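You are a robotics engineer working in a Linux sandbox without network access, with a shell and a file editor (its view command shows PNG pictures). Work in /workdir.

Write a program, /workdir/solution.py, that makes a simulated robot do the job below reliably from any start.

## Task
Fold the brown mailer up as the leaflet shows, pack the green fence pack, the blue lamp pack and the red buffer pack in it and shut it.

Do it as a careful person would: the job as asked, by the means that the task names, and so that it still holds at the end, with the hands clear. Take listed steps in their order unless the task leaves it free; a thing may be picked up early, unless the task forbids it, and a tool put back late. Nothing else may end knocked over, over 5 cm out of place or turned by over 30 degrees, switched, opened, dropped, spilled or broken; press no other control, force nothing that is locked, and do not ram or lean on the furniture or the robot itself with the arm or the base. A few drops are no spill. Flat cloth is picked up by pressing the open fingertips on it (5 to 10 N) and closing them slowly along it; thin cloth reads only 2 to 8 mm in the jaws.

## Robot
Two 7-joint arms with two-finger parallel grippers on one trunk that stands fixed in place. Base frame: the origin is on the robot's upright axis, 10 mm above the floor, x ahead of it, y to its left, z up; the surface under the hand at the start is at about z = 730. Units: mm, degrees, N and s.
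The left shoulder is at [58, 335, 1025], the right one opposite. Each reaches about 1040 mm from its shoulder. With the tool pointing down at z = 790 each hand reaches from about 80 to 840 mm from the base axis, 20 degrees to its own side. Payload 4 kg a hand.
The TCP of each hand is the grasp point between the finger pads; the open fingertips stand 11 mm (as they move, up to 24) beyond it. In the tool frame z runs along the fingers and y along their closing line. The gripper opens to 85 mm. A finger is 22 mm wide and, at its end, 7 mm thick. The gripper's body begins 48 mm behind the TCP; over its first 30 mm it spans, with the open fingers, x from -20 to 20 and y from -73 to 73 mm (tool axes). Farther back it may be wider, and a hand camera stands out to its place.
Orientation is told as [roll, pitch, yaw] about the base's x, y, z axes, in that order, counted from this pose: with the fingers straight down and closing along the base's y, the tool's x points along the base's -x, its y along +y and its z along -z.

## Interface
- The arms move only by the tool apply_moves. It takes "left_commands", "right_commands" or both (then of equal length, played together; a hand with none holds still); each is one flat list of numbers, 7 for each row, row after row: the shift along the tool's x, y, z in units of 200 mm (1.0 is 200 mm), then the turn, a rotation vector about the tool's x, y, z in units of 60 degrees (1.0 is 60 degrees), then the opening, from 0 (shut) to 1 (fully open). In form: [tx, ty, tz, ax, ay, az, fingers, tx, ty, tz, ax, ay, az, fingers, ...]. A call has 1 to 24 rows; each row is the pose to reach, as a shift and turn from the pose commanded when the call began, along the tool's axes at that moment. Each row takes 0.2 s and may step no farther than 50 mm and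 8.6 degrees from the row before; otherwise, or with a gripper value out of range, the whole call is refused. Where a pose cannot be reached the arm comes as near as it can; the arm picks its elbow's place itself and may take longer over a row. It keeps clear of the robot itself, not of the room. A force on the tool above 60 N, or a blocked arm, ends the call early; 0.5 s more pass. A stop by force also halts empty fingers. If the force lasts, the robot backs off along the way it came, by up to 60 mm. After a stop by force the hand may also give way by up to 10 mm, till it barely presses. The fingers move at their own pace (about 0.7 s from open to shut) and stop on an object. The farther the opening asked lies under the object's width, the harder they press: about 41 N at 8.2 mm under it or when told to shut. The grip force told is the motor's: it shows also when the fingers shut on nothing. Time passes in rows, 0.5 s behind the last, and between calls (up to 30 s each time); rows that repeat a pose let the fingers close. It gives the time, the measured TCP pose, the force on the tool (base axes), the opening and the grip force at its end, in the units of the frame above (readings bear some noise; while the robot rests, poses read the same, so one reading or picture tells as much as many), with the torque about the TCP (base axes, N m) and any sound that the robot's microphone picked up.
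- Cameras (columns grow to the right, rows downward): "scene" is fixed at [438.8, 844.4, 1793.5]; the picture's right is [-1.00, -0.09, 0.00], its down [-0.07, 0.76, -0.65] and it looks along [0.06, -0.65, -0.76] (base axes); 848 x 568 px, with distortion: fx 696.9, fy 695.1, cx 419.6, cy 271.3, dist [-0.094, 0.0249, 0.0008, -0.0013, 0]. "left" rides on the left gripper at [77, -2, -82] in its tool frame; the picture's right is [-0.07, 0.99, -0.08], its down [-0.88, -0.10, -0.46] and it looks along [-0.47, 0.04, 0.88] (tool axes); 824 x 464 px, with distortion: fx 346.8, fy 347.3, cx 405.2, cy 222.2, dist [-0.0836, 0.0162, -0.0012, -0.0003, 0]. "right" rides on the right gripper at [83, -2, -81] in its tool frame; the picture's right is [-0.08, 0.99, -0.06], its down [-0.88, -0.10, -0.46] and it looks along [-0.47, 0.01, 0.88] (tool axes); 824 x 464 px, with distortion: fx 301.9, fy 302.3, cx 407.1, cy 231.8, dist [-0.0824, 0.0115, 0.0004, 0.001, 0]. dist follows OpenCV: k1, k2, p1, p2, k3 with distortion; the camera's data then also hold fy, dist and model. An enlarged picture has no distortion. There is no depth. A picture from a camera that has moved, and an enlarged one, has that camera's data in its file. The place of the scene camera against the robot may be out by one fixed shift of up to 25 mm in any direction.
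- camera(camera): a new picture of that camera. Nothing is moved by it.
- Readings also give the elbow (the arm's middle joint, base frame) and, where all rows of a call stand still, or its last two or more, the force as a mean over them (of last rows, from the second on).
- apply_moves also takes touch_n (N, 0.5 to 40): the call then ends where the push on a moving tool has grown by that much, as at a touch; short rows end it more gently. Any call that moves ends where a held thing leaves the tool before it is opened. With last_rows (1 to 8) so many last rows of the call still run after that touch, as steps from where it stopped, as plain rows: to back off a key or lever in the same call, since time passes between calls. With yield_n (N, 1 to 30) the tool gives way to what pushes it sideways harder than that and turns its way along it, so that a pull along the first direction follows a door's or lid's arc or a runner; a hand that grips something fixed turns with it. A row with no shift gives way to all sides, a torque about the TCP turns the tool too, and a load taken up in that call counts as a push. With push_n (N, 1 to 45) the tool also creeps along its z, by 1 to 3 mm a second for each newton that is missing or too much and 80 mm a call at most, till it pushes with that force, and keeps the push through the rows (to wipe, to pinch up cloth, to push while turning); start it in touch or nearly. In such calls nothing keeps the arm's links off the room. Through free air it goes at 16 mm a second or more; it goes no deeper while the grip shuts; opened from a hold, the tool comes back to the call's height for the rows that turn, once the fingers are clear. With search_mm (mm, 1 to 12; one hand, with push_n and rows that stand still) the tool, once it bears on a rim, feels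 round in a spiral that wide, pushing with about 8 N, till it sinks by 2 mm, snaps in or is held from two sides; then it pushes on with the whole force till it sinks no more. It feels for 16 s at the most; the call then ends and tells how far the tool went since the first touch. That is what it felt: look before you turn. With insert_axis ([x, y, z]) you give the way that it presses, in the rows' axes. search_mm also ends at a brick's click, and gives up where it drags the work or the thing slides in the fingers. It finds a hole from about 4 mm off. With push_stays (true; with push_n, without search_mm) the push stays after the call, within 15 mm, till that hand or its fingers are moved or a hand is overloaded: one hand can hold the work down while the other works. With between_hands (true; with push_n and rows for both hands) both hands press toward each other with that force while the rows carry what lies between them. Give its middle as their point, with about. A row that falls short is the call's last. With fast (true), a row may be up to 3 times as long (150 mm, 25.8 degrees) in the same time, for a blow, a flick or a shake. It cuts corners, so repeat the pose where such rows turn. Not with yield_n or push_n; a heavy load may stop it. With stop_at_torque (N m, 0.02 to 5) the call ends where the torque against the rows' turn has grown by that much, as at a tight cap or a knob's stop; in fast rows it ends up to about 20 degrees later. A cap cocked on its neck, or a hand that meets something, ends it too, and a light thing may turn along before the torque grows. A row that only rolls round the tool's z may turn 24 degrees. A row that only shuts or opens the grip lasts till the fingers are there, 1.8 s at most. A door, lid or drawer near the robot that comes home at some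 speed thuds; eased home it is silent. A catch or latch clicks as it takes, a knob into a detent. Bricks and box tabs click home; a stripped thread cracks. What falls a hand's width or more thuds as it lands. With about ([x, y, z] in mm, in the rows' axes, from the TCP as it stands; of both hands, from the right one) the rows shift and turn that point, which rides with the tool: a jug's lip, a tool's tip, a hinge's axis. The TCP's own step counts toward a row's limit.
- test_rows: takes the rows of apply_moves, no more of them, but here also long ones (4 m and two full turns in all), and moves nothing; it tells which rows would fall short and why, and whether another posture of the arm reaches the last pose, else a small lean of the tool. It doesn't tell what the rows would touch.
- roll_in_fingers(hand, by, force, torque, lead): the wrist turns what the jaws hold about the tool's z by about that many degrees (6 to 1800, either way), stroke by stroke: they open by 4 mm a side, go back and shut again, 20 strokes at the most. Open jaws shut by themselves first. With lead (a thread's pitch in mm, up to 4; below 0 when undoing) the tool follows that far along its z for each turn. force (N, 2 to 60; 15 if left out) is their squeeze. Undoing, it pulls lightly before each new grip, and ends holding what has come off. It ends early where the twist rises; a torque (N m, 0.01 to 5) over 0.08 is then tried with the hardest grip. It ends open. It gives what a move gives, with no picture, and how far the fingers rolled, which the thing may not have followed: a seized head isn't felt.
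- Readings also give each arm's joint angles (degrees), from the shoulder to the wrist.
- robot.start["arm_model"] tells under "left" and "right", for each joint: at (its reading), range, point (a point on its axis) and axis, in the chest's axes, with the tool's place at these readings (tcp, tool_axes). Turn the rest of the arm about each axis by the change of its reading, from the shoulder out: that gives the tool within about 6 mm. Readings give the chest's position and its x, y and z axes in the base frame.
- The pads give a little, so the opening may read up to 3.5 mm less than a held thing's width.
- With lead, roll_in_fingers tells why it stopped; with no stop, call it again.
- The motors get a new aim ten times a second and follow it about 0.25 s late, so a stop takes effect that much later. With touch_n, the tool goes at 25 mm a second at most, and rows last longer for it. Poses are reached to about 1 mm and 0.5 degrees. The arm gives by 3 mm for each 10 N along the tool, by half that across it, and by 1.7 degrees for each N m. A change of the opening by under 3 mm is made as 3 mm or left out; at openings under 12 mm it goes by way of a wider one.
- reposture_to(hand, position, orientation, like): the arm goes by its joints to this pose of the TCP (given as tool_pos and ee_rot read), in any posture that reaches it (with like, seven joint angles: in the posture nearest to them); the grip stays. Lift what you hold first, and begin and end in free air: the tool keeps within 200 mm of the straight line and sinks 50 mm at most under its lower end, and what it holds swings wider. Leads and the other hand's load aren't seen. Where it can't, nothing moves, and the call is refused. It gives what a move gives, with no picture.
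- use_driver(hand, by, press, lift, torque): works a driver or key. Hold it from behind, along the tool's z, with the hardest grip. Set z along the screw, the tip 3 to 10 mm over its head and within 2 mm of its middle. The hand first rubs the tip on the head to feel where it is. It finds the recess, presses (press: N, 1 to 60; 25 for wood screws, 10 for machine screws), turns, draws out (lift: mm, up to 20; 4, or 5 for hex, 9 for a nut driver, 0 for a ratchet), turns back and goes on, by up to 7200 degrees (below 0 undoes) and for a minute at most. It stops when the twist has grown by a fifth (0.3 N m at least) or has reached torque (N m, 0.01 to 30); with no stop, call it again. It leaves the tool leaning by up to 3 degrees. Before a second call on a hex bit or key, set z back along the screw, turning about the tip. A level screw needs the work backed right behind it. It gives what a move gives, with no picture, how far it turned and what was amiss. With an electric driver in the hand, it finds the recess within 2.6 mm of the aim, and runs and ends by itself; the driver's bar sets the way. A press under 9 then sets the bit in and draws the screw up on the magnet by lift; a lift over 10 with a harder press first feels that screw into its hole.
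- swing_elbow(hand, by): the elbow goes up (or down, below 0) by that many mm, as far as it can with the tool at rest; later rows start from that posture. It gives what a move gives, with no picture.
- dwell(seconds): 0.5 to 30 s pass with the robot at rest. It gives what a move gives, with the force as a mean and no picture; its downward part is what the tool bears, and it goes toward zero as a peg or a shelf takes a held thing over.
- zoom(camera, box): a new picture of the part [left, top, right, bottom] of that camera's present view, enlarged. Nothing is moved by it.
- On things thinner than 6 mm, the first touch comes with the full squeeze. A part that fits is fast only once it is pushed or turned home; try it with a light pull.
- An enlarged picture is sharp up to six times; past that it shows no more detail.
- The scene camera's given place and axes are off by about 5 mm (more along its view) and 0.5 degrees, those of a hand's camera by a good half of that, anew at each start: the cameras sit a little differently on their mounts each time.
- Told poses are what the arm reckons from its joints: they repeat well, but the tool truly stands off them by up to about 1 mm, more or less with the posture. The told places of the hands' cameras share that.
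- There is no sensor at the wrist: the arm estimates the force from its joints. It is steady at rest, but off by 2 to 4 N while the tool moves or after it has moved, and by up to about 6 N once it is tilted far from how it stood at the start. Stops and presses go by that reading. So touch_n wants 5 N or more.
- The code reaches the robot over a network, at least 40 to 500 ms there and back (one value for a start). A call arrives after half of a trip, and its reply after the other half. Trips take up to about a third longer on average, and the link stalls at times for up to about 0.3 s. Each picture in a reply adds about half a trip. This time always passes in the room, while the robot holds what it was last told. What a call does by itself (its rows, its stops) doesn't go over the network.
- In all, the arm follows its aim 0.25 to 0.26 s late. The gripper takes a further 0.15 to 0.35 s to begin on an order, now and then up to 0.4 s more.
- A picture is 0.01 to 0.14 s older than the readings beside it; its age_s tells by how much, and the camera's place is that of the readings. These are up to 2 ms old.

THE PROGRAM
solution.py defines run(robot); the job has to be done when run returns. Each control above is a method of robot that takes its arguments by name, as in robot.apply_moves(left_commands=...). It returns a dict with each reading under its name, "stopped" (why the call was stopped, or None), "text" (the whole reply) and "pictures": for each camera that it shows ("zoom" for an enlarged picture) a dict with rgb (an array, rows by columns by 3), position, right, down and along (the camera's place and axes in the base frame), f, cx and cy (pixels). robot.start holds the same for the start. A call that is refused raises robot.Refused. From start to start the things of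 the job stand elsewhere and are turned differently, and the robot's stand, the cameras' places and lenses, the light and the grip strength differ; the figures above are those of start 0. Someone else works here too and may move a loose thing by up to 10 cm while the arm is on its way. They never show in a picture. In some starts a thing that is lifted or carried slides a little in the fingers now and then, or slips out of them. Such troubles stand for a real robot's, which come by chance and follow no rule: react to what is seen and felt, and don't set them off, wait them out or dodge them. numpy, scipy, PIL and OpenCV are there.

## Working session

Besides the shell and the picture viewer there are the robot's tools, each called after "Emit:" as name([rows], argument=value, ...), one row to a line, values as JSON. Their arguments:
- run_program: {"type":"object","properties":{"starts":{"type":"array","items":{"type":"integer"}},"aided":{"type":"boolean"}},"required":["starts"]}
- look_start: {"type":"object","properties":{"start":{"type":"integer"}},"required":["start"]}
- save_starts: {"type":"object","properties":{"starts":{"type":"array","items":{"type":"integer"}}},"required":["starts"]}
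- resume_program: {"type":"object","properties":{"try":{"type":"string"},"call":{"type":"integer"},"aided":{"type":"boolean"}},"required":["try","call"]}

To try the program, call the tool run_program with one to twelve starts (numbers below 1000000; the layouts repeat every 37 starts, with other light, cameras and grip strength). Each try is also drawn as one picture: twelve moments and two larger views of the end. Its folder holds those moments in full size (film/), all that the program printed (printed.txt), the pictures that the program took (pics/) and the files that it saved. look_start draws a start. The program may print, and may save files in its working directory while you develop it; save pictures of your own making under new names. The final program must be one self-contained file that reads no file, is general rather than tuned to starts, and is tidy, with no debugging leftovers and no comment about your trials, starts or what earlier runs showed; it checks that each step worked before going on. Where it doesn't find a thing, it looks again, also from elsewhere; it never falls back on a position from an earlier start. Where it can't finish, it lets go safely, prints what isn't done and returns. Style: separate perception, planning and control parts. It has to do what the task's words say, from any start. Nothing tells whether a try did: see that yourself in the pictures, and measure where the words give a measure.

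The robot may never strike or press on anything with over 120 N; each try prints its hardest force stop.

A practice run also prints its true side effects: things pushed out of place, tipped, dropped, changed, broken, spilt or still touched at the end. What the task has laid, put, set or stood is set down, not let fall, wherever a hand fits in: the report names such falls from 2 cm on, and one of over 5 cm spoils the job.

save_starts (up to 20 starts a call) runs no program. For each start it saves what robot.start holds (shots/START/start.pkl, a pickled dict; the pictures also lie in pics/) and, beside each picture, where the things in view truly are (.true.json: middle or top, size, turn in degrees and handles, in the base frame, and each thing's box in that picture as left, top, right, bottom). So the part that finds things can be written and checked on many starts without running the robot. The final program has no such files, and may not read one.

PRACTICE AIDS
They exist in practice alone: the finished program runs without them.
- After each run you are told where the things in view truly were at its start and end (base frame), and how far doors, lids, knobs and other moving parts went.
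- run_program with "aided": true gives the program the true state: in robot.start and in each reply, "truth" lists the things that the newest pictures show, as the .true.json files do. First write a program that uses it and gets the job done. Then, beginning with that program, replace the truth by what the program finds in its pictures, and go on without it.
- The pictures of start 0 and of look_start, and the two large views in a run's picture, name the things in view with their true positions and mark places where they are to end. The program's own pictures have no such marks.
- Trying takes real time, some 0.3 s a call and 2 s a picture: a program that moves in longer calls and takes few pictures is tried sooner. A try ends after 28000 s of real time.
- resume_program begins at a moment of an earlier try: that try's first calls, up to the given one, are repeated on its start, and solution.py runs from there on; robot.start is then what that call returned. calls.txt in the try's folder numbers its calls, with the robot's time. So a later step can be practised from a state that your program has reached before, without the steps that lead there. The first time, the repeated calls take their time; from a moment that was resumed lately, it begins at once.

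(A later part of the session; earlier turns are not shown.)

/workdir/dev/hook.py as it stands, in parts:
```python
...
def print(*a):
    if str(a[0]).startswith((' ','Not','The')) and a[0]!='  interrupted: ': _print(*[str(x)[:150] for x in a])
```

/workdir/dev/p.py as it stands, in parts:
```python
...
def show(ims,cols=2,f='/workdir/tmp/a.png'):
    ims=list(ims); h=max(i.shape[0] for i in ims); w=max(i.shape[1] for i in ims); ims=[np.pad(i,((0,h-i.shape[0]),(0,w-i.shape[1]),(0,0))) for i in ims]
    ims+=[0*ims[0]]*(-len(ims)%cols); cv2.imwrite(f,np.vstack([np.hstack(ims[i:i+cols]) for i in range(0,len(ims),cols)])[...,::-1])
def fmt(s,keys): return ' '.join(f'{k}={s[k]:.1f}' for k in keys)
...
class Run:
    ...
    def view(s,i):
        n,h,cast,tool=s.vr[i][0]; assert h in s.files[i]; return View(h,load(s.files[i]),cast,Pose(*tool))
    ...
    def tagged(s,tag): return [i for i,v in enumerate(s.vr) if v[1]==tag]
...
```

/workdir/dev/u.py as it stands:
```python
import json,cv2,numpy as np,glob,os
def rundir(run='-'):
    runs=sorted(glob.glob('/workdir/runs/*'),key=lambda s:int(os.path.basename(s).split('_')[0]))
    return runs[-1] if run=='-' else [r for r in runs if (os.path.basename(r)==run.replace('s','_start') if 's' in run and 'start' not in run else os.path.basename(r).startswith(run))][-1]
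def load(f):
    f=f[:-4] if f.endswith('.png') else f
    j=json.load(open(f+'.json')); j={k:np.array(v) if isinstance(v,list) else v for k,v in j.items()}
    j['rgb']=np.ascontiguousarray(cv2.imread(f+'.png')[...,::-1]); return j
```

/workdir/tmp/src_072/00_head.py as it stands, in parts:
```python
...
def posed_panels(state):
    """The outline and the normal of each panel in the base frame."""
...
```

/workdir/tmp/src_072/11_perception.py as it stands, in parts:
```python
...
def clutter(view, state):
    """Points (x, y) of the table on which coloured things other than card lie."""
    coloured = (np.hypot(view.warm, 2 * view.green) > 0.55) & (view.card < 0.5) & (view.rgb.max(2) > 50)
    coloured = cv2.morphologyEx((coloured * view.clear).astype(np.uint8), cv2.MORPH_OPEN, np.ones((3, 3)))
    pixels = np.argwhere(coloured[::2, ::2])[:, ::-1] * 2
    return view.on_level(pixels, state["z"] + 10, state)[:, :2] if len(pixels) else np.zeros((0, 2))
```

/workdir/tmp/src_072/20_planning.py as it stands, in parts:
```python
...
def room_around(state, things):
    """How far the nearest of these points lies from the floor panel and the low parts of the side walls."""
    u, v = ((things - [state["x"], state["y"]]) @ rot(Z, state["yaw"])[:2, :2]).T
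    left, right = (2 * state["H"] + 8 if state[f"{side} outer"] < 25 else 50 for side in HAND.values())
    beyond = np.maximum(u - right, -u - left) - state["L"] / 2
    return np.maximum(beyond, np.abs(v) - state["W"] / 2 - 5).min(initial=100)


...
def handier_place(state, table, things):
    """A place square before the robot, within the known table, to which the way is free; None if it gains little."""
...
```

```bash
cd /workdir && cat src/30_control.py; cat dev/hook.py; cat dev/mk
```

```text
# ======================================================================================
# Control
# ======================================================================================

UPRIGHT = np.diag([-1.0, 1.0, -1.0])   # tool axes at zero roll, pitch and yaw
LET_GO = "held thing left"             # also told when bare fingertips merely lift off a surface


class Trouble(Exception):
    """A step cannot go on as planned."""


class Arms:
    """Plays plans on the robot and keeps track of what each hand was last told."""

    def __init__(self, robot):
        self.robot, self.reply, self.heard = robot, robot.start, ""
        self.models = {k: ArmModel(robot.start, k) for k in SIDES}
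        self.aims = {k: self.pose(k) for k in SIDES}
        self.casts, self.grasped_at = {}, {}

    def reading(self, k, name):
        return np.array(self.reply[f"{HAND[k]}_{name}"], float)

    def pose(self, k):
        axes = Rotation.from_euler("xyz", self.reading(k, "ee_rot"), degrees=True).as_matrix() @ UPRIGHT
        return Pose(self.reading(k, "tool_pos"), axes, float(np.clip(self.reading(k, "width"), 0, OPEN)))

    def call(self, control, **arguments):
        try:
            self.reply = getattr(self.robot, control)(**arguments)
        except self.robot.Refused as refusal:
            raise Trouble(f"the robot refused: {refusal}") from None
        self.heard += str(self.reply.get("heard") or "")

    def view(self, k):
        picture = self.robot.camera(camera=HAND[k])["pictures"][HAND[k]]
        if k not in self.casts:
            self.casts[k] = colour_cast(picture["rgb"])
        return View(HAND[k], picture, self.casts[k], self.pose(k))

    def send(self, rows, **options):
        """One call of rows; gives why it was stopped, if it was."""
        for k, poses in rows.items():
            aim = self.aims[k]
            options[f"{HAND[k]}_commands"] = [float(number) for pose in poses for number in (
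                *(pose.p - aim.p) @ aim.R / 200, *turn_of(aim.R.T @ pose.R) / 60, np.clip(pose.gap / OPEN, 0, 1))]
        self.call("apply_moves", **options)
        self.aims.update({k: poses[-1] for k, poses in rows.items()})
        wanted, stopped = dict(self.aims), self.reply["stopped"]
        short = [k for k in rows if f"{HAND[k]} hand out of reach" in self.reply["text"]]
        for k in SIDES if stopped else short:
            self.aims[k] = self.pose(k)._replace(gap=wanted[k].gap)
        for k in short:
            if np.linalg.norm(wanted[k].p - self.aims[k].p) > 25 or np.abs(wanted[k].R - self.aims[k].R).max() > 0.15:
                raise Trouble(f"the {HAND[k]} hand fell short")
        if stopped and len(rows) == 1 and (LET_GO in stopped or "touch_n" in options):
            # A stop leaves both arms slack where they are, so the idle one has to take up its hold again.
            for k in set(SIDES) - set(rows):
                if np.linalg.norm(wanted[k].p - self.aims[k].p) > 2:
                    self.follow({k: [wanted[k]]})
        return stopped

    def follow(self, paths, pace=45, touch=None):
        """Move through the poses; gives whether a touch ended that early."""
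        rows, first = fill_rows(self.aims, paths, pace, 8), 0
        for _ in range(40):
            part = {k: poses[first:first + 24] for k, poses in rows.items()}
            if not all(part.values()):
                return False
            stopped = self.send(part, **({"touch_n": touch} if touch else {}))
            if not stopped:
                first += 24
            elif LET_GO in stopped:
                first += int(re.search(r"row (\d+)|$", stopped).group(1) or 1) - 1
            elif touch:
                return True
            else:
                raise Trouble(stopped)
        raise Trouble("the arms keep stopping")

    def play(self, plan):
        shifts, tightened = {k: np.zeros(3) for k in SIDES}, {}
        self.heard, self.grasped_at = "", {}
        for move in plan:
            joints = {k: self.reading(k, "joint angles") for k in SIDES}
            paths = {k: [Pose(pose.p + shifts[k] + self.models[k].give(joints[k], pose.push), pose.R,
                              tightened.get((k, pose.gap), pose.gap)) for pose in path] for k, path in move.paths.items()}
            touched = self.follow(paths, move.pace, move.touch)
            if move.anchors:
                shifts.update({k: self.pose(k).p - path[-1].p for k, path in move.paths.items()})
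            elif touched:
                raise Trouble("something is in the way")
            for k in paths if move.insists else ():
                self.insist(k, paths[k][-1])
            if move.holds:
                k = move.holds[0]
                tightened[k, move.paths.get(k, [self.aims[k]])[-1].gap] = self.tighten(*move.holds)
            if move.wait:
                self.call("dwell", seconds=move.wait)

    def insist(self, k, pose):
        """Urge a hand down bit by bit till it is as low as the pose, then take the strain off."""
        for _ in range(14):
            if self.pose(k).p[2] > pose.p[2] + 1:
                self.follow({k: [raised(self.aims[k], -1.2)]})
        self.follow({k: [pose]})

    def holds(self, k, least, most, force=4):
        return least <= self.reading(k, "width") <= most and self.reading(k, "grip_force") > force

    def tighten(self, k, least, most):
        """Close the jaws bit by bit till they hold something this wide; gives the opening that this takes."""
        while not self.holds(k, least, most, force=14):
            if self.aims[k].gap < least:
                raise Trouble(f"the {HAND[k]} hand does not hold what it should")
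            self.follow({k: [raised(self.aims[k], 0, self.aims[k].gap - 3.1)]})
        self.grasped_at.setdefault(k, self.aims[k])
        return self.aims[k].gap

    def take_posture(self, k, pose, joints):
        orientation = Rotation.from_matrix(pose.R @ UPRIGHT).as_euler("xyz", degrees=True)
        self.call("reposture_to", hand=HAND[k], position=pose.p.tolist(), orientation=orientation.tolist(), like=joints.tolist())
        self.aims[k] = pose._replace(gap=self.aims[k].gap)

    def prepare(self, plans):
        """Pick the first plan that both arms can follow with ease, else the easiest, and pose the arms for it."""
        options = []
        for plan in plans:
            postures = {k: self.models[k].best_posture([self.aims[k]] + poses_of(plan, k) + [self.aims[k]]) for k in SIDES}
            options.append((min(margin for _, margin in postures.values()), plan, postures))
            if options[-1][0] >= 8:
                break
        _, plan, postures = max(options, key=lambda option: option[0])
        for k, (joints, _) in postures.items():
            if np.abs(joints - self.reading(k, "joint angles")).max() > 6:
                self.take_posture(k, self.aims[k], joints)
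        return plan

    def go_to(self, poses):
        """Move through free air: straight if the arms can, else by their joints."""
        try:
            self.follow({k: [pose] for k, pose in poses.items()})
        except Trouble:
            for k, pose in poses.items():
                self.take_posture(k, pose, self.models[k].best_posture([pose])[0])
            self.follow({k: [pose] for k, pose in poses.items()})

    def withdraw(self, widest):
        """Put back what is carried, loosen the grips and draw the hands back along their fingers."""
        for k in SIDES:
            with suppress(Trouble):
                if k in self.grasped_at and self.holds(k, 30, OPEN):
                    here, there = self.aims[k], self.grasped_at[k]._replace(gap=self.aims[k].gap)
                    self.follow({k: [raised(here, 40), raised(there, here.p[2] + 40 - there.p[2])]}, pace=20)
                    self.follow({k: [raised(there, -10)]}, pace=4, touch=6)
                loose = raised(self.pose(k), 0, min(self.pose(k).gap + 12 * self.holds(k, 1, OPEN), widest))
                self.follow({k: [loose] * 4 + [backed(loose, 70), raised(backed(loose, 70), 30)]}, pace=15)

# ---- dev hook
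import pickle
_SH={'front wall':'front','back wall':'back','left outer wall':'left outer','right outer wall':'right outer','left wall top':'left top','right wall top':'right top','left inner wall':'left inner','right inner wall':'right inner','left lid wing':'left wing','right lid wing':'right wing','tuck flap':'tuck','lid flap':'tuck'}
def _ab(k): return {'front':'F','back':'B'}.get(k,''.join(w[0] for w in k.split()) if ' ' in k else k)
class _Spy:
    def __init__(s,r): s.r=r; s.n=_CALL; s.T={}; s.start=r.start; s.Refused=r.Refused; s.log=[]; s.pics=[]
    def __getattr__(s,name):
        def f(**kw):
            o=getattr(s.r,name)(**kw); s.n+=1
            for t in o.get('truth',[]): s.T[t['name']]=t
            if name=='apply_moves':
                if o['stopped'] and 'held thing' not in o['stopped'] and 'as was asked' not in o['stopped']: print('   stop',s.n,o['stopped'][:90])
                for l in o['text'].split('\n'):
                    if 'out of reach' in l: print('   !',s.n,l.replace('out of reach, approached as far as the arm can','OOR')[:130])
            return o
        return f
def _truth(T,s):
    t={}; R=rot(Z,s['yaw'])
    for n,e in T.items():
        if n.endswith(' ear') and abs(e['axis'][2])>.3: a=np.array(e['axis'])@R; a*=np.sign(a[2]); t[n.split()[3]]=90+np.degrees(np.arctan2(a[1],a[2]))*(1 if 'front' in n else -1)
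    for n,e in T.items():
        if n=='brown mailer': t.update(x=e['centre'][0],y=e['centre'][1],yaw=e['yaw'])
        elif 'now' in e and n.startswith('brown'): t[_SH.get(n[13:],n[13:])]=e['now']
    return t
def _trace(job,tag):
    A=job.arms; m=Site(job.state); t=_truth({e['name']:e for e in A.reply.get('truth',[])},job.state); o=f'{A.robot.n} {tag}'
    for k in SIDES:
        p=A.pose(k); tip=m.local(p.p+p.R[:,2]*tip_length(p.gap))
        if tip[2]<235 or p.gap<80: o+=f" {'LR'[k>0]}{np.round(tip).astype(int).tolist()}g{p.gap:.1f}{'/%.0f'%A.reading(k,'grip_force') if A.reading(k,'grip_force')>1 and p.gap>5 else ''}f{np.round(A.reading(k,'ft_force')@m.axes).astype(int).tolist()}".replace(', ',',')
    for k,v in t.items():
        if abs(v-job.tl.get(k,0))>1.4: o+=f' {_ab(k)}={v:.0f}'; job.tl[k]=v
    open('trace.txt','a').write(o+(f" [{A.reply['heard']}]" if A.reply.get('heard') else '')+'\n')
if 'drops' in _OPT:
    _DROPS=[[float(x) for x in g.split(',') if x] for g in _OPT['drops'].split('/')]; _pp=plan_pack; _play=Arms.play; TRIES=8
    class _PL(list): pass
    def plan_pack(m,k,pack,below):
        p=_PL(_pp(m,k,pack,below)); p.args=(m,k,pack,below); return p
    def _play2(s,plan):
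        if isinstance(plan,_PL):
            m,k,pack,below=plan.args; tip,turn,tilt=pack_grip(m,k,pack)
            if beyond_wall(m,pack)<m.H+20: _print(' est',np.round(m.local(np.array(pack[:3]))).astype(int).tolist(),'p%.0f lean%.0f'%(pack.pitch,np.degrees(np.arcsin(turn[1,2]))),end=';')
            if _DROPS[below]:
                i=max(i for i,mv in enumerate(plan) if mv.pace==25 and mv.holds); high=m.H+32+pack.length/2*abs(sin(tilt-np.clip(tilt,0,35)))
                _play(s,plan[:i]); g=s.aims[k].gap; u=m.L/2+_DROPS[below].pop(0)
                t=lambda u,g: m.pose([k*u,-8,high],rot(U,11)@inward(k,np.clip(tilt,0,35)),g)
                s.follow({k:[raised(s.aims[k],max(0,high-tip[2]-25))]+[t(m.L/2+85,g)]*int(beyond_wall(m,pack)>4)+[t(u+75,g)]},25)
                s.follow({k:[t(u+10,g),t(u-15,pack.width+4)]+[t(0,pack.width+4)]*int(u>15)},25)
                T=[e for e in s.robot.camera(camera='scene').get('truth',[])+s.reply.get('truth',[]) if list(PACK_COLOURS)[below] in e['name'] and 'pack' in e['name']]
                _print('\n drop %.0f ->'%(k*u),T and (np.round(m.local(np.array(T[0]['centre']))).astype(int).tolist(),'yaw',round((T[0]['yaw']-m.state['yaw']+90)%180-90),'tilt',T[0]['tilt']),end=';')
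                raise Trouble('')
        _play(s,plan)
    Arms.play=_play2
if 'fallen' in _OPT:
    _k,*_sz=map(float,_OPT['fallen'].split(',')); _o=(Job.locate,Job.approach,Job.carry_out,Arms.prepare)
    def _co(s,*a,**kw): Job.locate,Job.approach,Job.carry_out,Arms.prepare=_o; return False
    Job.locate=lambda s,c:(int(_k),Pack(400,-_k*400,750,90,0,*_sz)); Job.approach=lambda s,k,c,p,h:p; Job.carry_out=_co; Arms.prepare=lambda s,p:0
_run=run
def run(robot):
    global _SAVED,_FIRST,_CALL
    if _MANY:
        _SAVED=min(_MANY,key=lambda s:np.linalg.norm(lookout(s['job']['state'],-1).p-robot.start['left_tool_pos'])); _FIRST,_CALL=_SAVED['step'],_SAVED['call']
    spy=_Spy(robot); J=Job; init,steps,obs,view,follow,survey,prep=J.__init__,J.steps,J.observe,Arms.view,Arms.follow,J.survey,Arms.prepare; jobs=[]
    if _SAVED: spy.start={**robot.dwell(seconds=.5),**{k:robot.start.get(k,v) for k,v in _SAVED['start'].items()}}; spy.n+=1
    def init2(s,r):
        init(s,r); jobs.append(s); s.tl={}
        if _SAVED: s.__dict__.update(_SAVED['job']); s.arms.casts=_SAVED['casts']
    def steps2(s):
        for i,(name,act,done) in enumerate(steps(s)):
            def act2(a,i=i,act=act,name=name):
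                open('trace.txt','a').write(f'== {i} {name} {a}\n')
                pickle.dump(dict(step=i,attempt=a,call=spy.n,job={k:v for k,v in s.__dict__.items() if k!='arms'},casts=s.arms.casts,start={k:spy.start[k] for k in ('arm_model','chest axes','chest position')}),open('steps.pkl','ab'))
                s.tag=f'{i}{"abcdefgh"[a]}'; act(a)
            if _FIRST<=i<=_LAST: yield name,act2,done
    def view2(s,k):
        v=view(s,k); v.rec=(spy.n,HAND[k],s.casts[k],tuple(s.pose(k))); pickle.dump((v.rec,jobs[0].tag,dict(spy.T)),open('views.pkl','ab')); return v
    def report(s,expected):
        t=_truth(spy.T,s.state); o=f' {s.tag}@{spy.n}'
        for k,v in s.state.items():
            if k in t and (abs(t[k]-v)>(2.2 if k in PLACE else 10 if k.endswith(('ear','top','inner','wing')) else 3.5)): o+=f' {_ab(k)}={t[k]:.0f}({v-t[k]:+.0f})'
            elif k in expected or (k in ('front','back') and abs(v-s.before[k])>2): o+=f' {_ab(k)}{"=" if k in t else "~"}{t.get(k,v):.0f}'
        _print(o,s.arms.heard[:5],end=';')
    def obs2(s,*outs):
        s.before=dict(s.state); spy.T={}; views=[]
        try: views=obs(s,*outs)
        finally:
            if spy.T and _SCENE: spy.camera(camera='scene')
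            pickle.dump((s.tag,s.before,outs,[v.rec for v in views],dict(spy.T),s.state),open('obs.pkl','ab')); report(s,outs[0] if outs else {})
        return views
    def survey2(s,a):
        survey(s,a); m=spy.T.get('brown mailer'); _print(' '.join(f'{k}={s.state[k]:.0f}' for k in ('x','y','yaw','L','W','H')),m and np.round(np.array([s.state[k] for k in ('x','y','z','yaw','L','W')])-[*m['centre'],m['yaw'],*m['size'][:2]]+[0,0,1.5,0,0,0],1))
    def follow2(s,*a,**kw):
        try: return follow(s,*a,**kw)
        finally: _trace(jobs[0],'')
    J.__init__,J.steps,J.observe,Arms.view,Arms.follow,J.survey=init2,steps2,obs2,view2,follow2,survey2
    _run(spy)
_print=print
def print(*a):
    if str(a[0]).startswith((' ','Not','The')) and a[0]!='  interrupted: ': _print(*[str(x)[:150] for x in a])
#!/usr/bin/env python3
"""mk [final] | mk [last=N] [from=RUN:STEP[:ATTEMPT]] [scene=0]"""
import sys,glob,pickle,re
sys.path.insert(0,'/workdir/dev'); from u import rundir
o=dict(a.split('=') if '=' in a else (a,1) for a in sys.argv[1:])
s='\n\n\n'.join(open(f).read().strip('\n') for f in sorted(glob.glob('/workdir/src/*.py')))+'\n'
if 'final' not in o:
    many=[]
    for one in o['from'].split(',') if 'from' in o else []:
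        r,first,*a=one.split(':'); first=int(first); f=open(rundir(r)+'/steps.pkl','rb'); saved=None
        while not saved or (saved['step'],saved['attempt'])!=(first,int(a[0]) if a else 0): saved=pickle.load(f)
        many.append(saved); print(rundir(r).split('/')[-1],'call',saved['call'])
    s+=f"import pickle\n_FIRST,_LAST,_CALL,_SCENE,_SAVED=0,{o.get('last',99)},0,{o.get('scene',1)},None\n_MANY=pickle.loads({pickle.dumps(many)!r})\n_OPT={o!r}\n"+open('/workdir/dev/hook.py').read()
open('/workdir/solution.py','w').write(s); exec(compile(s,'solution.py','exec'),{})
```

```bash
cd /workdir && cat src/10_perception.py src/11_perception.py; cat dev/p.py
```

```text
# ======================================================================================
# Perception
# ======================================================================================

COARSE = 4            # the overlap search works on pictures shrunk by this factor
PLACE = {"x": 8, "y": 8, "yaw": 4}   # about how far a step may shift the mailer
PACK_COLOURS = {"green": (-0.3, 0.42), "blue": (-0.95, -0.05), "red": (0.8, -0.3)}   # warmth and greenness

Pack = namedtuple("Pack", "x y z yaw pitch length width height")
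Blob = namedtuple("Blob", "outline labelled plain")
Edges = namedtuple("Edges", "panel first second share pixel normal")


def chroma(rgb):
    """Warmth (red over blue) and greenness of each pixel, neither of which depends on shade."""
    red, green, blue = np.moveaxis(np.log(rgb + 4), -1, 0)
    return np.stack([red - blue, green - (red + blue) / 2], -1)


def colour_cast(rgb):
    """The commonest chroma in a wide view, which is that of the grey table and room."""
    smooth = cv2.GaussianBlur(rgb.astype(np.float32), (0, 0), 1.5)
    values = chroma(smooth)[(smooth.min(2) > 50) & (smooth.max(2) < 245)]
    edges = np.linspace(-0.3, 0.3, 61)
    counts = cv2.GaussianBlur(np.histogram2d(*values.T, bins=[edges, edges])[0], (0, 0), 1.5)
    counts *= np.exp(-(edges[:-1, None] / 0.2) ** 2)
    return edges[list(np.unravel_index(counts.argmax(), counts.shape))] + 0.005


def sample(image, pixels):
    """Bilinear samples of an image at a two-dimensional array of pixels; zero outside it."""
    pixels = pixels.astype(np.float32)
    return cv2.remap(image, pixels[..., 0], pixels[..., 1], cv2.INTER_LINEAR)


def mount_keys(hand):
    """Names, in a state, of the shift and turn that correct a hand camera's given place."""
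    return [f"{hand} camera {part}" for part in ("x", "y", "z", "rx", "ry", "rz")]


class View:
    """A hand camera's picture, with the parts of it that show card."""

    def __init__(self, hand, picture, cast, tool):
        self.hand = hand
        self.origin = np.array(picture["position"], float)
        self.axes = np.array([picture["right"], picture["down"], picture["along"]], float).T
        self.focal = np.array([picture["f"], picture.get("fy", picture["f"])])
        self.centre = np.array([picture["cx"], picture["cy"]])
        self.dist = np.array(picture.get("dist", np.zeros(5)), float)
        self.rgb = picture["rgb"].astype(np.float32)
        smooth = cv2.GaussianBlur(self.rgb, (0, 0), 1.0)
        self.warm, self.green = np.moveaxis(chroma(smooth) - cast.astype(np.float32), -1, 0)
        brown = np.abs(self.green - 0.04 * self.warm) < 0.05 + 0.15 * self.warm
        self.card = (np.clip(self.warm / 0.15 - 0.4, 0, 1) * brown).astype(np.float32)
        self.redness = self.rgb[..., 0] - np.float32(np.exp(cast[0])) * self.rgb[..., 2]
        self.clear = self.clear_of_fingers(tool)
        self.votes = cv2.resize((2 * self.card - 1) * self.clear, None, fx=1 / COARSE, fy=1 / COARSE,
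                                interpolation=cv2.INTER_AREA)

    def clear_of_fingers(self, tool):
        rows, columns = self.card.shape
        grid = np.stack(np.meshgrid(np.arange(2, columns, 4), np.arange(2, rows, 4)), -1)
        start, rays = self.rays(grid.reshape(-1, 2), {})
        start, rays = (start - tool.p) @ tool.R, rays @ tool.R
        hidden = np.zeros(len(rays), bool)
        for x in (-13, -5, 5, 13, 22):
            _, y, z = (start + rays * (x - start[0]) / np.minimum(rays[:, :1], -1e-6)).T
            back, out = tip_length(tool.gap) - z, np.abs(y) - tool.gap / 2
            hidden |= (back > (35 if x > 13 else -3)) & (out > np.minimum(-3, 33 - back)) & (out < 14 + 0.4 * back)
        clear = (~hidden).reshape(grid.shape[:2]).astype(np.float32)
        return cv2.resize(clear, (columns, rows), interpolation=cv2.INTER_NEAREST)

    def place(self, state):
        mount = np.array([state.get(key, 0.0) for key in mount_keys(self.hand)])
        return self.origin + self.axes @ mount[:3], self.axes @ rot(mount[3:], 1)

    def project(self, points, state):
        origin, axes = self.place(state)
        local = (points - origin) @ axes
        x, y = np.moveaxis(local[..., :2] / np.maximum(local[..., 2:], 10), -1, 0)
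        k1, k2, p1, p2, k3 = self.dist
        r2 = np.minimum(x * x + y * y, 4)
        radial = 1 + r2 * (k1 + r2 * (k2 + r2 * k3)) + 2 * (p1 * y + p2 * x)
        return self.centre + self.focal * np.stack([x * radial + p2 * r2, y * radial + p1 * r2], -1)

    def rays(self, pixels, state):
        origin, axes = self.place(state)
        flat = (np.asarray(pixels, float) - self.centre) / self.focal
        flat = cv2.undistortPoints(flat[:, None], np.eye(3), self.dist)[:, 0]
        return origin, np.c_[flat, np.ones(len(flat))] @ axes.T

    def on_level(self, pixels, z, state):
        """Where the rays of these pixels meet the level plane at height z."""
        origin, rays = self.rays(pixels, state)
        return origin + rays * (z - origin[2]) / np.minimum(rays[:, 2:], -1e-3)


def slab_corners(view, posed):
    """Corners of all panels as slabs: the face that the camera sees and the lit part of the cut edge."""
    corners = []
    for outline, normal in posed.values():
        toward = normal * np.sign((view.origin - outline[0]) @ normal)
        corners += [outline + toward * CARD / 2, outline + toward * CARD * 0.2]
    return np.concatenate(corners)


def panel_hulls(view, state, posed):
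    """Pixels of the slabs' corners and, for each panel, the indices of those that outline it."""
    pixels = view.project(slab_corners(view, posed), state)
    hulls, first = [], 0
    for outline, _ in posed.values():
        own = pixels[first:first + 2 * len(outline)].astype(np.float32)
        hulls.append(first + cv2.convexHull(own, returnPoints=False).ravel())
        first += len(own)
    return pixels, hulls


def overlap(state, views):
    """Card pixels less other pixels that the mailer would cover in this state."""
    posed, total = posed_panels(state), 0.0
    for view in views:
        pixels, hulls = panel_hulls(view, state, posed)
        pixels = np.round(((pixels + 0.5) / COARSE - 0.5) * 16).astype(np.int32)
        mask = np.zeros(view.votes.shape, np.uint8)
        for hull in hulls:
            cv2.fillConvexPoly(mask, pixels[hull], 1, shift=4)
        total += view.votes[mask > 0].sum()
    return total


def climb(state, views, steps, levels=4):
    """Coarse pattern search for the best overlap; steps gives the first stride of each free value."""
    best = overlap(state, views)
    for level in range(levels):
        for _ in range(12):
            before = best
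            for key, step in steps.items():
                for sign in SIDES:
                    trial = {**state, key: state[key] + sign * step / 2 ** level}
                    score = overlap(trial, views)
                    if score > best:
                        state, best = trial, score
                        break
            if best == before:
                break
    return state


def visible_edges(view, state, against_card=False):
    """Points along the panels' outlines that stand against the room, or also against farther card."""
    posed = posed_panels(state)
    pixels, hulls = panel_hulls(view, state, posed)
    first, second = np.concatenate(hulls), np.concatenate([np.roll(hull, -1) for hull in hulls])
    owner = np.repeat(np.arange(len(hulls)), [len(hull) for hull in hulls])
    along = pixels[second] - pixels[first]
    length = np.linalg.norm(along, axis=1) + 1e-9
    normal = along[:, ::-1] * [1, -1] / length[:, None]
    counts = np.minimum(length // 5, 60).astype(int)
    edge = np.repeat(np.arange(len(first)), counts)
    share = np.concatenate([(np.arange(count) + 0.5) / max(count, 1) for count in counts])[:, None]
    edges = Edges(owner[edge], first[edge], second[edge], share, pixels[first[edge]] + share * along[edge], normal[edge])

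    starts = np.searchsorted(owner, np.arange(len(hulls)))
    covered = np.zeros((len(edge), len(hulls)), bool)
    for out in (1.5, 5):
        beyond = (edges.pixel + out * edges.normal) @ normal.T - (pixels[first] * normal).sum(1)
        covered |= np.maximum.reduceat(beyond, starts, axis=1) < 0
    if against_card:
        sight = edge_points(view, posed, edges) - view.origin
        distance = np.linalg.norm(sight, axis=1)
        for index, (outline, facing) in enumerate(posed.values()):
            reach = (outline[0] - view.origin) @ facing / (sight @ facing + 1e-9)
            covered[:, index] &= (reach - 1) * distance < 8
    keep = ~covered.any(1) & (sample(view.clear, edges.pixel[None])[0] > 0.99)
    return Edges(*(field[keep] for field in edges))


def edge_points(view, posed, edges):
    corners = slab_corners(view, posed)
    return corners[edges.first] * (1 - edges.share) + corners[edges.second] * edges.share


def edge_offsets(view, edges, reach):
    """How many pixels outward of each point the card really ends; NaN where no end is found."""
    if not len(edges.pixel):
        return np.zeros(0)
    steps = np.arange(-reach - 4, reach + 5)
    lines = edges.pixel[:, None] + steps[:, None] * edges.normal[:, None]
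    card, clear, redness = (np.lib.stride_tricks.sliding_window_view(sample(image, lines), 9, axis=1)
                            for image in (view.card, view.clear, view.redness))
    drop = (card[..., :4].mean(2) - card[..., 5:].mean(2)) * (clear.min(2) > 0.99)
    rows, best = np.arange(len(lines)), (drop - 0.25 * np.abs(steps[4:-4]) / (reach + 4)).argmax(1)
    profile = redness[rows, best]
    inside, outside = profile[:, :2].mean(1), profile[:, -2:].mean(1)
    filled = (profile[:, 2:-2].sum(1) - 5 * outside) / np.maximum(inside - outside, 1)
    found = (drop[rows, best] > 0.55) & (np.abs(filled - 2.5) < 2.5)
    return np.where(found, best - reach + filled - 2.5, np.nan)


def refine(state, views, spreads, prior=None, reaches=(10, 5, 3, 3)):
    """Fit the values named in spreads to the card's outline; a spread is how far its value may be off."""
    keys, spread = list(spreads), np.array(list(spreads.values()), float)
    expected = np.array([(prior or state)[key] for key in keys])
    for reach in reaches:
        matches = []
        for view in views:
            edges = visible_edges(view, state)
            matches.append((view, edges, edge_offsets(view, edges, reach)))

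        def misfit(trial):
            posed = posed_panels(trial)
            errors = np.concatenate([
                ((view.project(edge_points(view, posed, edges), trial) - edges.pixel) * edges.normal).sum(1) - offsets
                for view, edges, offsets in matches])
            return errors[np.isfinite(errors)]

        errors = misfit(state)
        slopes = np.stack([(misfit({**state, key: state[key] + 0.01}) - errors) / 0.01 for key in keys], 1)
        values, change = np.array([state[key] for key in keys]), np.zeros(len(keys))
        for scale in np.geomspace(reach / 2, max(reach / 8, 0.6), 5):
            weighted = slopes.T / (1 + ((errors + slopes @ change) / scale) ** 2)
            change = np.linalg.solve(weighted @ slopes + np.diag(4 / spread ** 2),
                                     4 * (expected - values) / spread ** 2 - weighted @ errors)
        state = {**state, **dict(zip(keys, values + change))}
    return state


def support(state, views):
    """The share of the outline at which the pictures really show the card's end."""
    hits = np.concatenate([np.abs(edge_offsets(view, visible_edges(view, state), 3)) < 2.5 for view in views])
    return hits.sum() / (len(hits) + 1)


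def find_blank(state, views):
    """Rough place of the flat blank from nothing but its height and about its size."""
    seeds = []
    for view in views:
        count, labels, stats, _ = cv2.connectedComponentsWithStats((view.votes > 0.5).astype(np.uint8))
        for label in 1 + np.argsort(-stats[1:count, cv2.CC_STAT_AREA])[:2]:
            pixels = (np.argwhere(labels == label)[:, ::-1] + 0.5) * COARSE
            middle = np.percentile(view.on_level(pixels, state["z"], state), [3, 97], axis=0).mean(0)
            for yaw in range(-180, 180, 20):
                x, y, _ = middle - rot(Z, yaw) @ V * 80
                seeds.append({**state, "x": x, "y": y, "yaw": yaw})
    seeds.sort(key=lambda seed: -overlap(seed, views))
    found = [climb(seed, views, {"x": 32, "y": 32, "yaw": 12}, levels=3) for seed in seeds[:8]]
    return max(found, key=lambda one: overlap(one, views), default=None)


def measure_blank(state, views):
    """Place and size of the flat blank, and with them the errors in the cameras' given places."""
    spreads = {"x": 50, "y": 50, "z": 10, "yaw": 20, "L": 12, "W": 8, "H": 8}
    state = refine(state, views, spreads, reaches=(20, 12, 8))
    for hand in HAND.values():
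        spreads.update(zip(mount_keys(hand), (3, 3, 5, 0.3, 0.3, 0.3)))
        state.update(dict.fromkeys(mount_keys(hand), 0.0))
    return refine(state, views, spreads)


def ear_angle(state, views, key):
    """Ears are seen against other card, so their angle is the one that puts their outline on a change of shade."""
    index = list(posed_panels(state)).index(key)

    def contrast(angle):
        steps = []
        for view in views:
            edges = visible_edges(view, {**state, key: angle}, against_card=True)
            if len(edges.pixel):
                inside, outside = (sample(view.rgb, (edges.pixel + out * edges.normal)[None])[0] + 8 for out in (-2, 2))
                steps += list(np.minimum(np.abs(np.log(inside / outside)).max(1), 0.3)[edges.panel == index])
        return sum(steps) / (len(steps) + 10)

    return float(max(range(-12, 125, 3), key=contrast))


def track(before, outcomes, views):
    """The mailer's state after a step that led to one of these outcomes, or to nothing."""
    changing = list(dict.fromkeys(key for outcome in outcomes for key in outcome if key not in PLACE))
    folds = [key for key in changing if not key.endswith("ear")]
    settled = [key for key in posed_panels(before) if before[key] and not key.endswith(("ear", "top", "inner"))]
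    spreads = {**PLACE, **dict.fromkeys(settled, 6), **dict.fromkeys(folds, 15)}
    score = partial(overlap, views=views)

    def fit(guesses):
        guess = max((climb(one, views, PLACE, levels=3) for one in guesses), key=score)
        return refine(climb(guess, views, {**PLACE, **dict.fromkeys(folds, 16)}, levels=3), views, spreads, guess)

    guesses = [{**before, **outcome} for outcome in outcomes] + [before]
    state = fit(guesses)
    if support(state, views) < 0.8:
        moved = [{**one, "x": one["x"] + x, "y": one["y"] + y, "yaw": one["yaw"] + yaw} for one in guesses
                 for x in range(-100, 101, 50) for y in range(-100, 101, 50) for yaw in range(-40, 41, 20)]
        state = max(state, fit(sorted(moved, key=score)[-4:]), key=partial(support, views=views))
    return {**state, **{key: ear_angle(state, views, key) for key in changing if key not in folds}}


def pack_axes(pack):
    """The directions of a pack's length, width and height, as columns."""
    return rot(Z, pack.yaw) @ rot(V, -pack.pitch)


def colour_mask(view, colour):
    """The pixels of a pack's colour; glare makes them both brighter and paler."""
    hue = np.array(PACK_COLOURS[colour])
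    along = (view.warm * hue[0] + view.green * hue[1]) / (hue @ hue)
    across = (view.green * hue[0] - view.warm * hue[1]) / (hue @ hue)
    glare = np.clip(view.rgb.min(2) / 90, 1, 2)
    card = view.card > 0.9
    card_hue = np.clip(np.median(np.r_[view.green[card] / view.warm[card], np.zeros(1000)]), 0.04, 0.15)
    unlike_card = np.abs(view.green - card_hue * view.warm) > 0.04 + 0.12 * view.warm
    return ((along * glare > 0.33) & (np.abs(across) < 0.45 * along) & unlike_card).astype(np.uint8)


def colour_blobs(view, colour, level, thinnest):
    """The patches of a pack's colour, without the thinner things that touch them."""
    def disc(radius):
        return cv2.getStructuringElement(cv2.MORPH_ELLIPSE, (int(radius * view.focal[0] / (view.origin[2] - level)) * 2 + 1,) * 2)

    def outlines(mask):
        return cv2.findContours(mask, cv2.RETR_EXTERNAL, cv2.CHAIN_APPROX_NONE)[0]

    def describe(outline):
        inside = cv2.fillPoly(np.zeros_like(coloured), [outline], 1) > 0
        rim = white[inside & (coloured > 0)]
        if inside.sum() < 600 or len(rim) < 0.15 * inside.sum():
            return None
        labelled = np.mean(white[inside] > 1.2 * np.percentile(rim, 30) + 45) > 0.12
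        return Blob(outline[:, 0], labelled, plain=len(rim) > 0.96 * inside.sum())

    coloured, white = colour_mask(view, colour), view.rgb.min(2).astype(np.uint8)
    label = (white > 1.05 * cv2.medianBlur(white, 121) + 10) & (cv2.dilate(coloured, disc(20)) > 0)
    found = []
    for mask in (coloured, coloured | label):
        mask = cv2.morphologyEx(mask, cv2.MORPH_CLOSE, np.ones((5, 5)))
        cv2.drawContours(mask, outlines(mask), -1, 1, cv2.FILLED)
        mask &= cv2.dilate(cv2.morphologyEx(mask, cv2.MORPH_OPEN, disc(thinnest / 2)), np.ones((5, 5)))
        found += [blob for blob in map(describe, outlines(mask)) if blob]
    return found


def pack_misfit(pack, view, outline, state):
    """How many pixels outside the pack's picture each point of the outline lies."""
    cube = np.array([[x, y, z] for x in SIDES for y in SIDES for z in SIDES]) / 2
    pixels = view.project(cube * pack[5:] @ pack_axes(pack).T + pack[:3], state)
    hull = pixels[cv2.convexHull(pixels.astype(np.float32), returnPoints=False).ravel()]
    normals = (np.roll(hull, -1, 0) - hull)[:, ::-1] * [1, -1]
    normals /= np.linalg.norm(normals, axis=1, keepdims=True) + 1e-9
    return (outline @ normals.T - (hull * normals).sum(1)).max(1)


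def fit_flat_pack(view, outline, state):
    """The share of an outline that a cuboid on the table explains, and that cuboid."""
    def pack(x, y, yaw, length, width, height):
        return Pack(x, y, state["z"] + height / 2, yaw, 0.0, length, width, height)

    def misfit(values):
        return np.r_[pack_misfit(pack(*values), view, outline, state), 3 * (values[5] - PACK_HEIGHT)]

    middle, sides, turn = cv2.minAreaRect(view.on_level(outline, state["z"] + 10, state)[:, :2].astype(np.float32))
    guess = [*middle, turn + 90 * (sides[0] < sides[1]), max(sides), min(sides), PACK_HEIGHT]
    fit = least_squares(misfit, guess, loss="soft_l1", max_nfev=30)
    return np.mean(np.abs(fit.fun) < 2), pack(*fit.x)


def find_pack(views, colour, state, least_share):
    """The pack of this colour that lies flat on the table in these views, or None.

    A pack that lies face down shows no label, so its outline has to fit all the better.
    """
    fits = [(*fit_flat_pack(view, blob.outline, state), blob.labelled) for view in views
            for blob in colour_blobs(view, colour, state["z"], 24) if blob.labelled or blob.plain]
    fits = [(labelled + share + pack.width / 50, pack) for share, pack, labelled in fits
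            if share > least_share + 0.15 * (not labelled) and np.hypot(pack.x, pack.y) < REACH
            and 35 < pack.width < 65 and 1.55 < pack.length / pack.width < 2.6 and abs(pack.height - PACK_HEIGHT) < 4]
    return max(fits, default=(0, None))[1]


def find_fallen_pack(views, colour, size, state):
    """A pack of known size at any height and slope, from the two neighbouring views that show it best; or None."""
    def misfit(values, sights):
        pack = Pack(*values, *size)
        sunk = state["z"] - pack.z + np.abs(pack_axes(pack)[2]) @ size / 2
        return np.concatenate([pack_misfit(pack, *sight, state) for sight in sights] + [np.full(30, max(sunk, 0))])

    seen = [[(view, blob.outline) for blob in colour_blobs(view, colour, state["z"], 12)] for view in views]
    fits = []
    for sights in (pair for one, other in zip(seen, seen[1:]) for pair in product(one, other)):
        first, second = (view.on_level(outline, state["z"] + 35, state).mean(0) for view, outline in sights)
        if np.linalg.norm(first - second) > 60:
            continue
        for yaw, pitch in ((0, -45), (0, 0), (0, 45), (0, 90), (60, 0), (120, 0)):
            guess = [*(first + second) / 2, state["yaw"] + yaw, pitch]
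            fit = least_squares(misfit, guess, args=(sights,), loss="soft_l1", max_nfev=40)
            fits.append((np.mean(np.abs(fit.fun) < 2), Pack(*fit.x, *size)))
    return max((fit for fit in fits if fit[0] > 0.45), default=(0, None))[1]


def in_tray(colour, state, views, below):
    """Whether a pack's colour shows in the tray, on top of so many packs."""
    u, v = np.meshgrid(np.arange(12, state["L"] - 12, 2) - state["L"] / 2, np.arange(4, state["W"] - 4, 2) - state["W"] / 2)
    grid = np.stack([u, v, np.full(u.shape, CARD + (below + 1) * PACK_HEIGHT)], -1)
    grid = grid @ rot(Z, state["yaw"]).T + [state["x"], state["y"], state["z"]]
    return any(4 * sample(colour_mask(view, colour), view.project(grid, state)).sum() > 600 for view in views)


def clutter(view, state):
    """Points (x, y) of the table on which coloured things other than card lie."""
    coloured = (np.hypot(view.warm, 2 * view.green) > 0.55) & (view.card < 0.5) & (view.rgb.max(2) > 50)
    coloured = cv2.morphologyEx((coloured * view.clear).astype(np.uint8), cv2.MORPH_OPEN, np.ones((3, 3)))
    pixels = np.argwhere(coloured[::2, ::2])[:, ::-1] * 2
    return view.on_level(pixels, state["z"] + 10, state)[:, :2] if len(pixels) else np.zeros((0, 2))
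"""offline access to src/ for perception work"""
import sys,glob,pickle,os,json,time
sys.path.insert(0,'/workdir/dev')
import u as _u
from u import load,rundir
exec(''.join(open(f).read() for f in sorted(glob.glob('/workdir/src/*.py'))))
np.set_printoptions(precision=1,suppress=True,linewidth=200)
if 'Pose' not in globals(): Pose=namedtuple('Pose','p R gap')
def toolof(start,h,pic,gap=85):
    s=pickle.load(open(f'/workdir/shots/{start}/start.pkl','rb')); p0=s['pictures'][h]
    R0=Rotation.from_euler('xyz',s[h+'_ee_rot'],degrees=True).as_matrix()@np.diag([-1.,1,-1]); C0=np.array([p0[k] for k in ('right','down','along')]).T; C=np.array([pic[k] for k in ('right','down','along')]).T
    Q=C@C0.T; return Pose(pic['position']+Q@(np.array(s[h+'_tool_pos'])-p0['position']),Q@R0,gap)
def draw(view,state,scale=1,inner=False):
    I=(view.rgb*(.6+.4*view.clear[...,None])).astype(np.uint8); I=cv2.resize(I,None,fx=scale,fy=scale,interpolation=cv2.INTER_CUBIC)
    if inner:
        for p in visible_edges(view,state,True).pixel: cv2.circle(I,tuple(np.round(((p+.5)*scale-.5)*16).astype(int).tolist()),16,(0,255,255),-1,cv2.LINE_AA,4)
    e=visible_edges(view,state); o=edge_offsets(view,e,3)
    for p,d in zip(e.pixel,o): cv2.circle(I,tuple(np.round(((p+.5)*scale-.5)*16).astype(int).tolist()),18,(0,0,255) if abs(d)<2.5 else (255,0,0),-1,cv2.LINE_AA,4)
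    return I
def show(ims,cols=2,f='/workdir/tmp/a.png'):
    ims=list(ims); h=max(i.shape[0] for i in ims); w=max(i.shape[1] for i in ims); ims=[np.pad(i,((0,h-i.shape[0]),(0,w-i.shape[1]),(0,0))) for i in ims]
    ims+=[0*ims[0]]*(-len(ims)%cols); cv2.imwrite(f,np.vstack([np.hstack(ims[i:i+cols]) for i in range(0,len(ims),cols)])[...,::-1])
def fmt(s,keys): return ' '.join(f'{k}={s[k]:.1f}' for k in keys)
def recs(f):
    o=[]
    if not os.path.exists(f): return o
    with open(f,'rb') as fo:
        while True:
            try: o.append(pickle.load(fo))
            except EOFError: return o
class Run:
    def __init__(s,r):
        s.d=rundir(r); s.vr=recs(s.d+'/views.pkl'); s.obs=recs(s.d+'/obs.pkl'); s.steps=recs(s.d+'/steps.pkl')
        s.files=sorted([f for f in glob.glob(s.d+'/pics/*t.png')],key=lambda f:int(os.path.basename(f).split('_')[0]))[-len(s.vr):]
        s.idx={v[0][0]:i for i,v in enumerate(s.vr)}
    def view(s,i):
        n,h,cast,tool=s.vr[i][0]; assert h in s.files[i]; return View(h,load(s.files[i]),cast,Pose(*tool))
    def views(s,recs): return [s.view(s.idx[r[0]]) for r in recs]
    def tagged(s,tag): return [i for i,v in enumerate(s.vr) if v[1]==tag]
_src=open('/workdir/dev/hook.py').read(); exec(_src[_src.index('_SH='):_src.index('class _Spy')]); exec(_src[_src.index('def _truth'):_src.index('def _trace')])
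```

```bash
cd /workdir && cat > tmp/a1.py <<'E'
exec(open('/workdir/dev/p.py').read())
R=Run('073s15')
st=[s for s in R.steps if s['step']==4][0]; state=st['job']['state']; table=st['job']['table']
print(fmt(state,['x','y','yaw','L','W','H','front','back','lid']))
ids=R.tagged('4a'); print(ids)
vs=[R.view(i) for i in ids]
things=np.concatenate([clutter(v,state) for v in vs[:2]])
print(len(things), room_around(state,things))
I=np.full((900,1200,3),255,np.uint8)
P=lambda p:(int(600-p[1]),int(950-p[0]))
for p in things: cv2.circle(I,P(p),1,(255,0,0),-1)
cv2.polylines(I,[np.array([P(p[0]) for p in table])],True,(0,160,0))
for o,_ in posed_panels(state).values(): cv2.polylines(I,[np.array([P(p) for p in o])],True,(0,0,0))
show([cv2.resize(I,(824,618))]+[v.rgb.astype(np.uint8) for v in vs[:2]],2)
print(handier_place(state,table,things))
E
python3 tmp/a1.py
```

```text
x=509.2 y=-6.1 yaw=-110.7 L=225.7 W=124.4 H=77.7 front=79.1 back=78.8 lid=1.9
[16, 17, 18, 19]
1772 18.847593444226703
None
```

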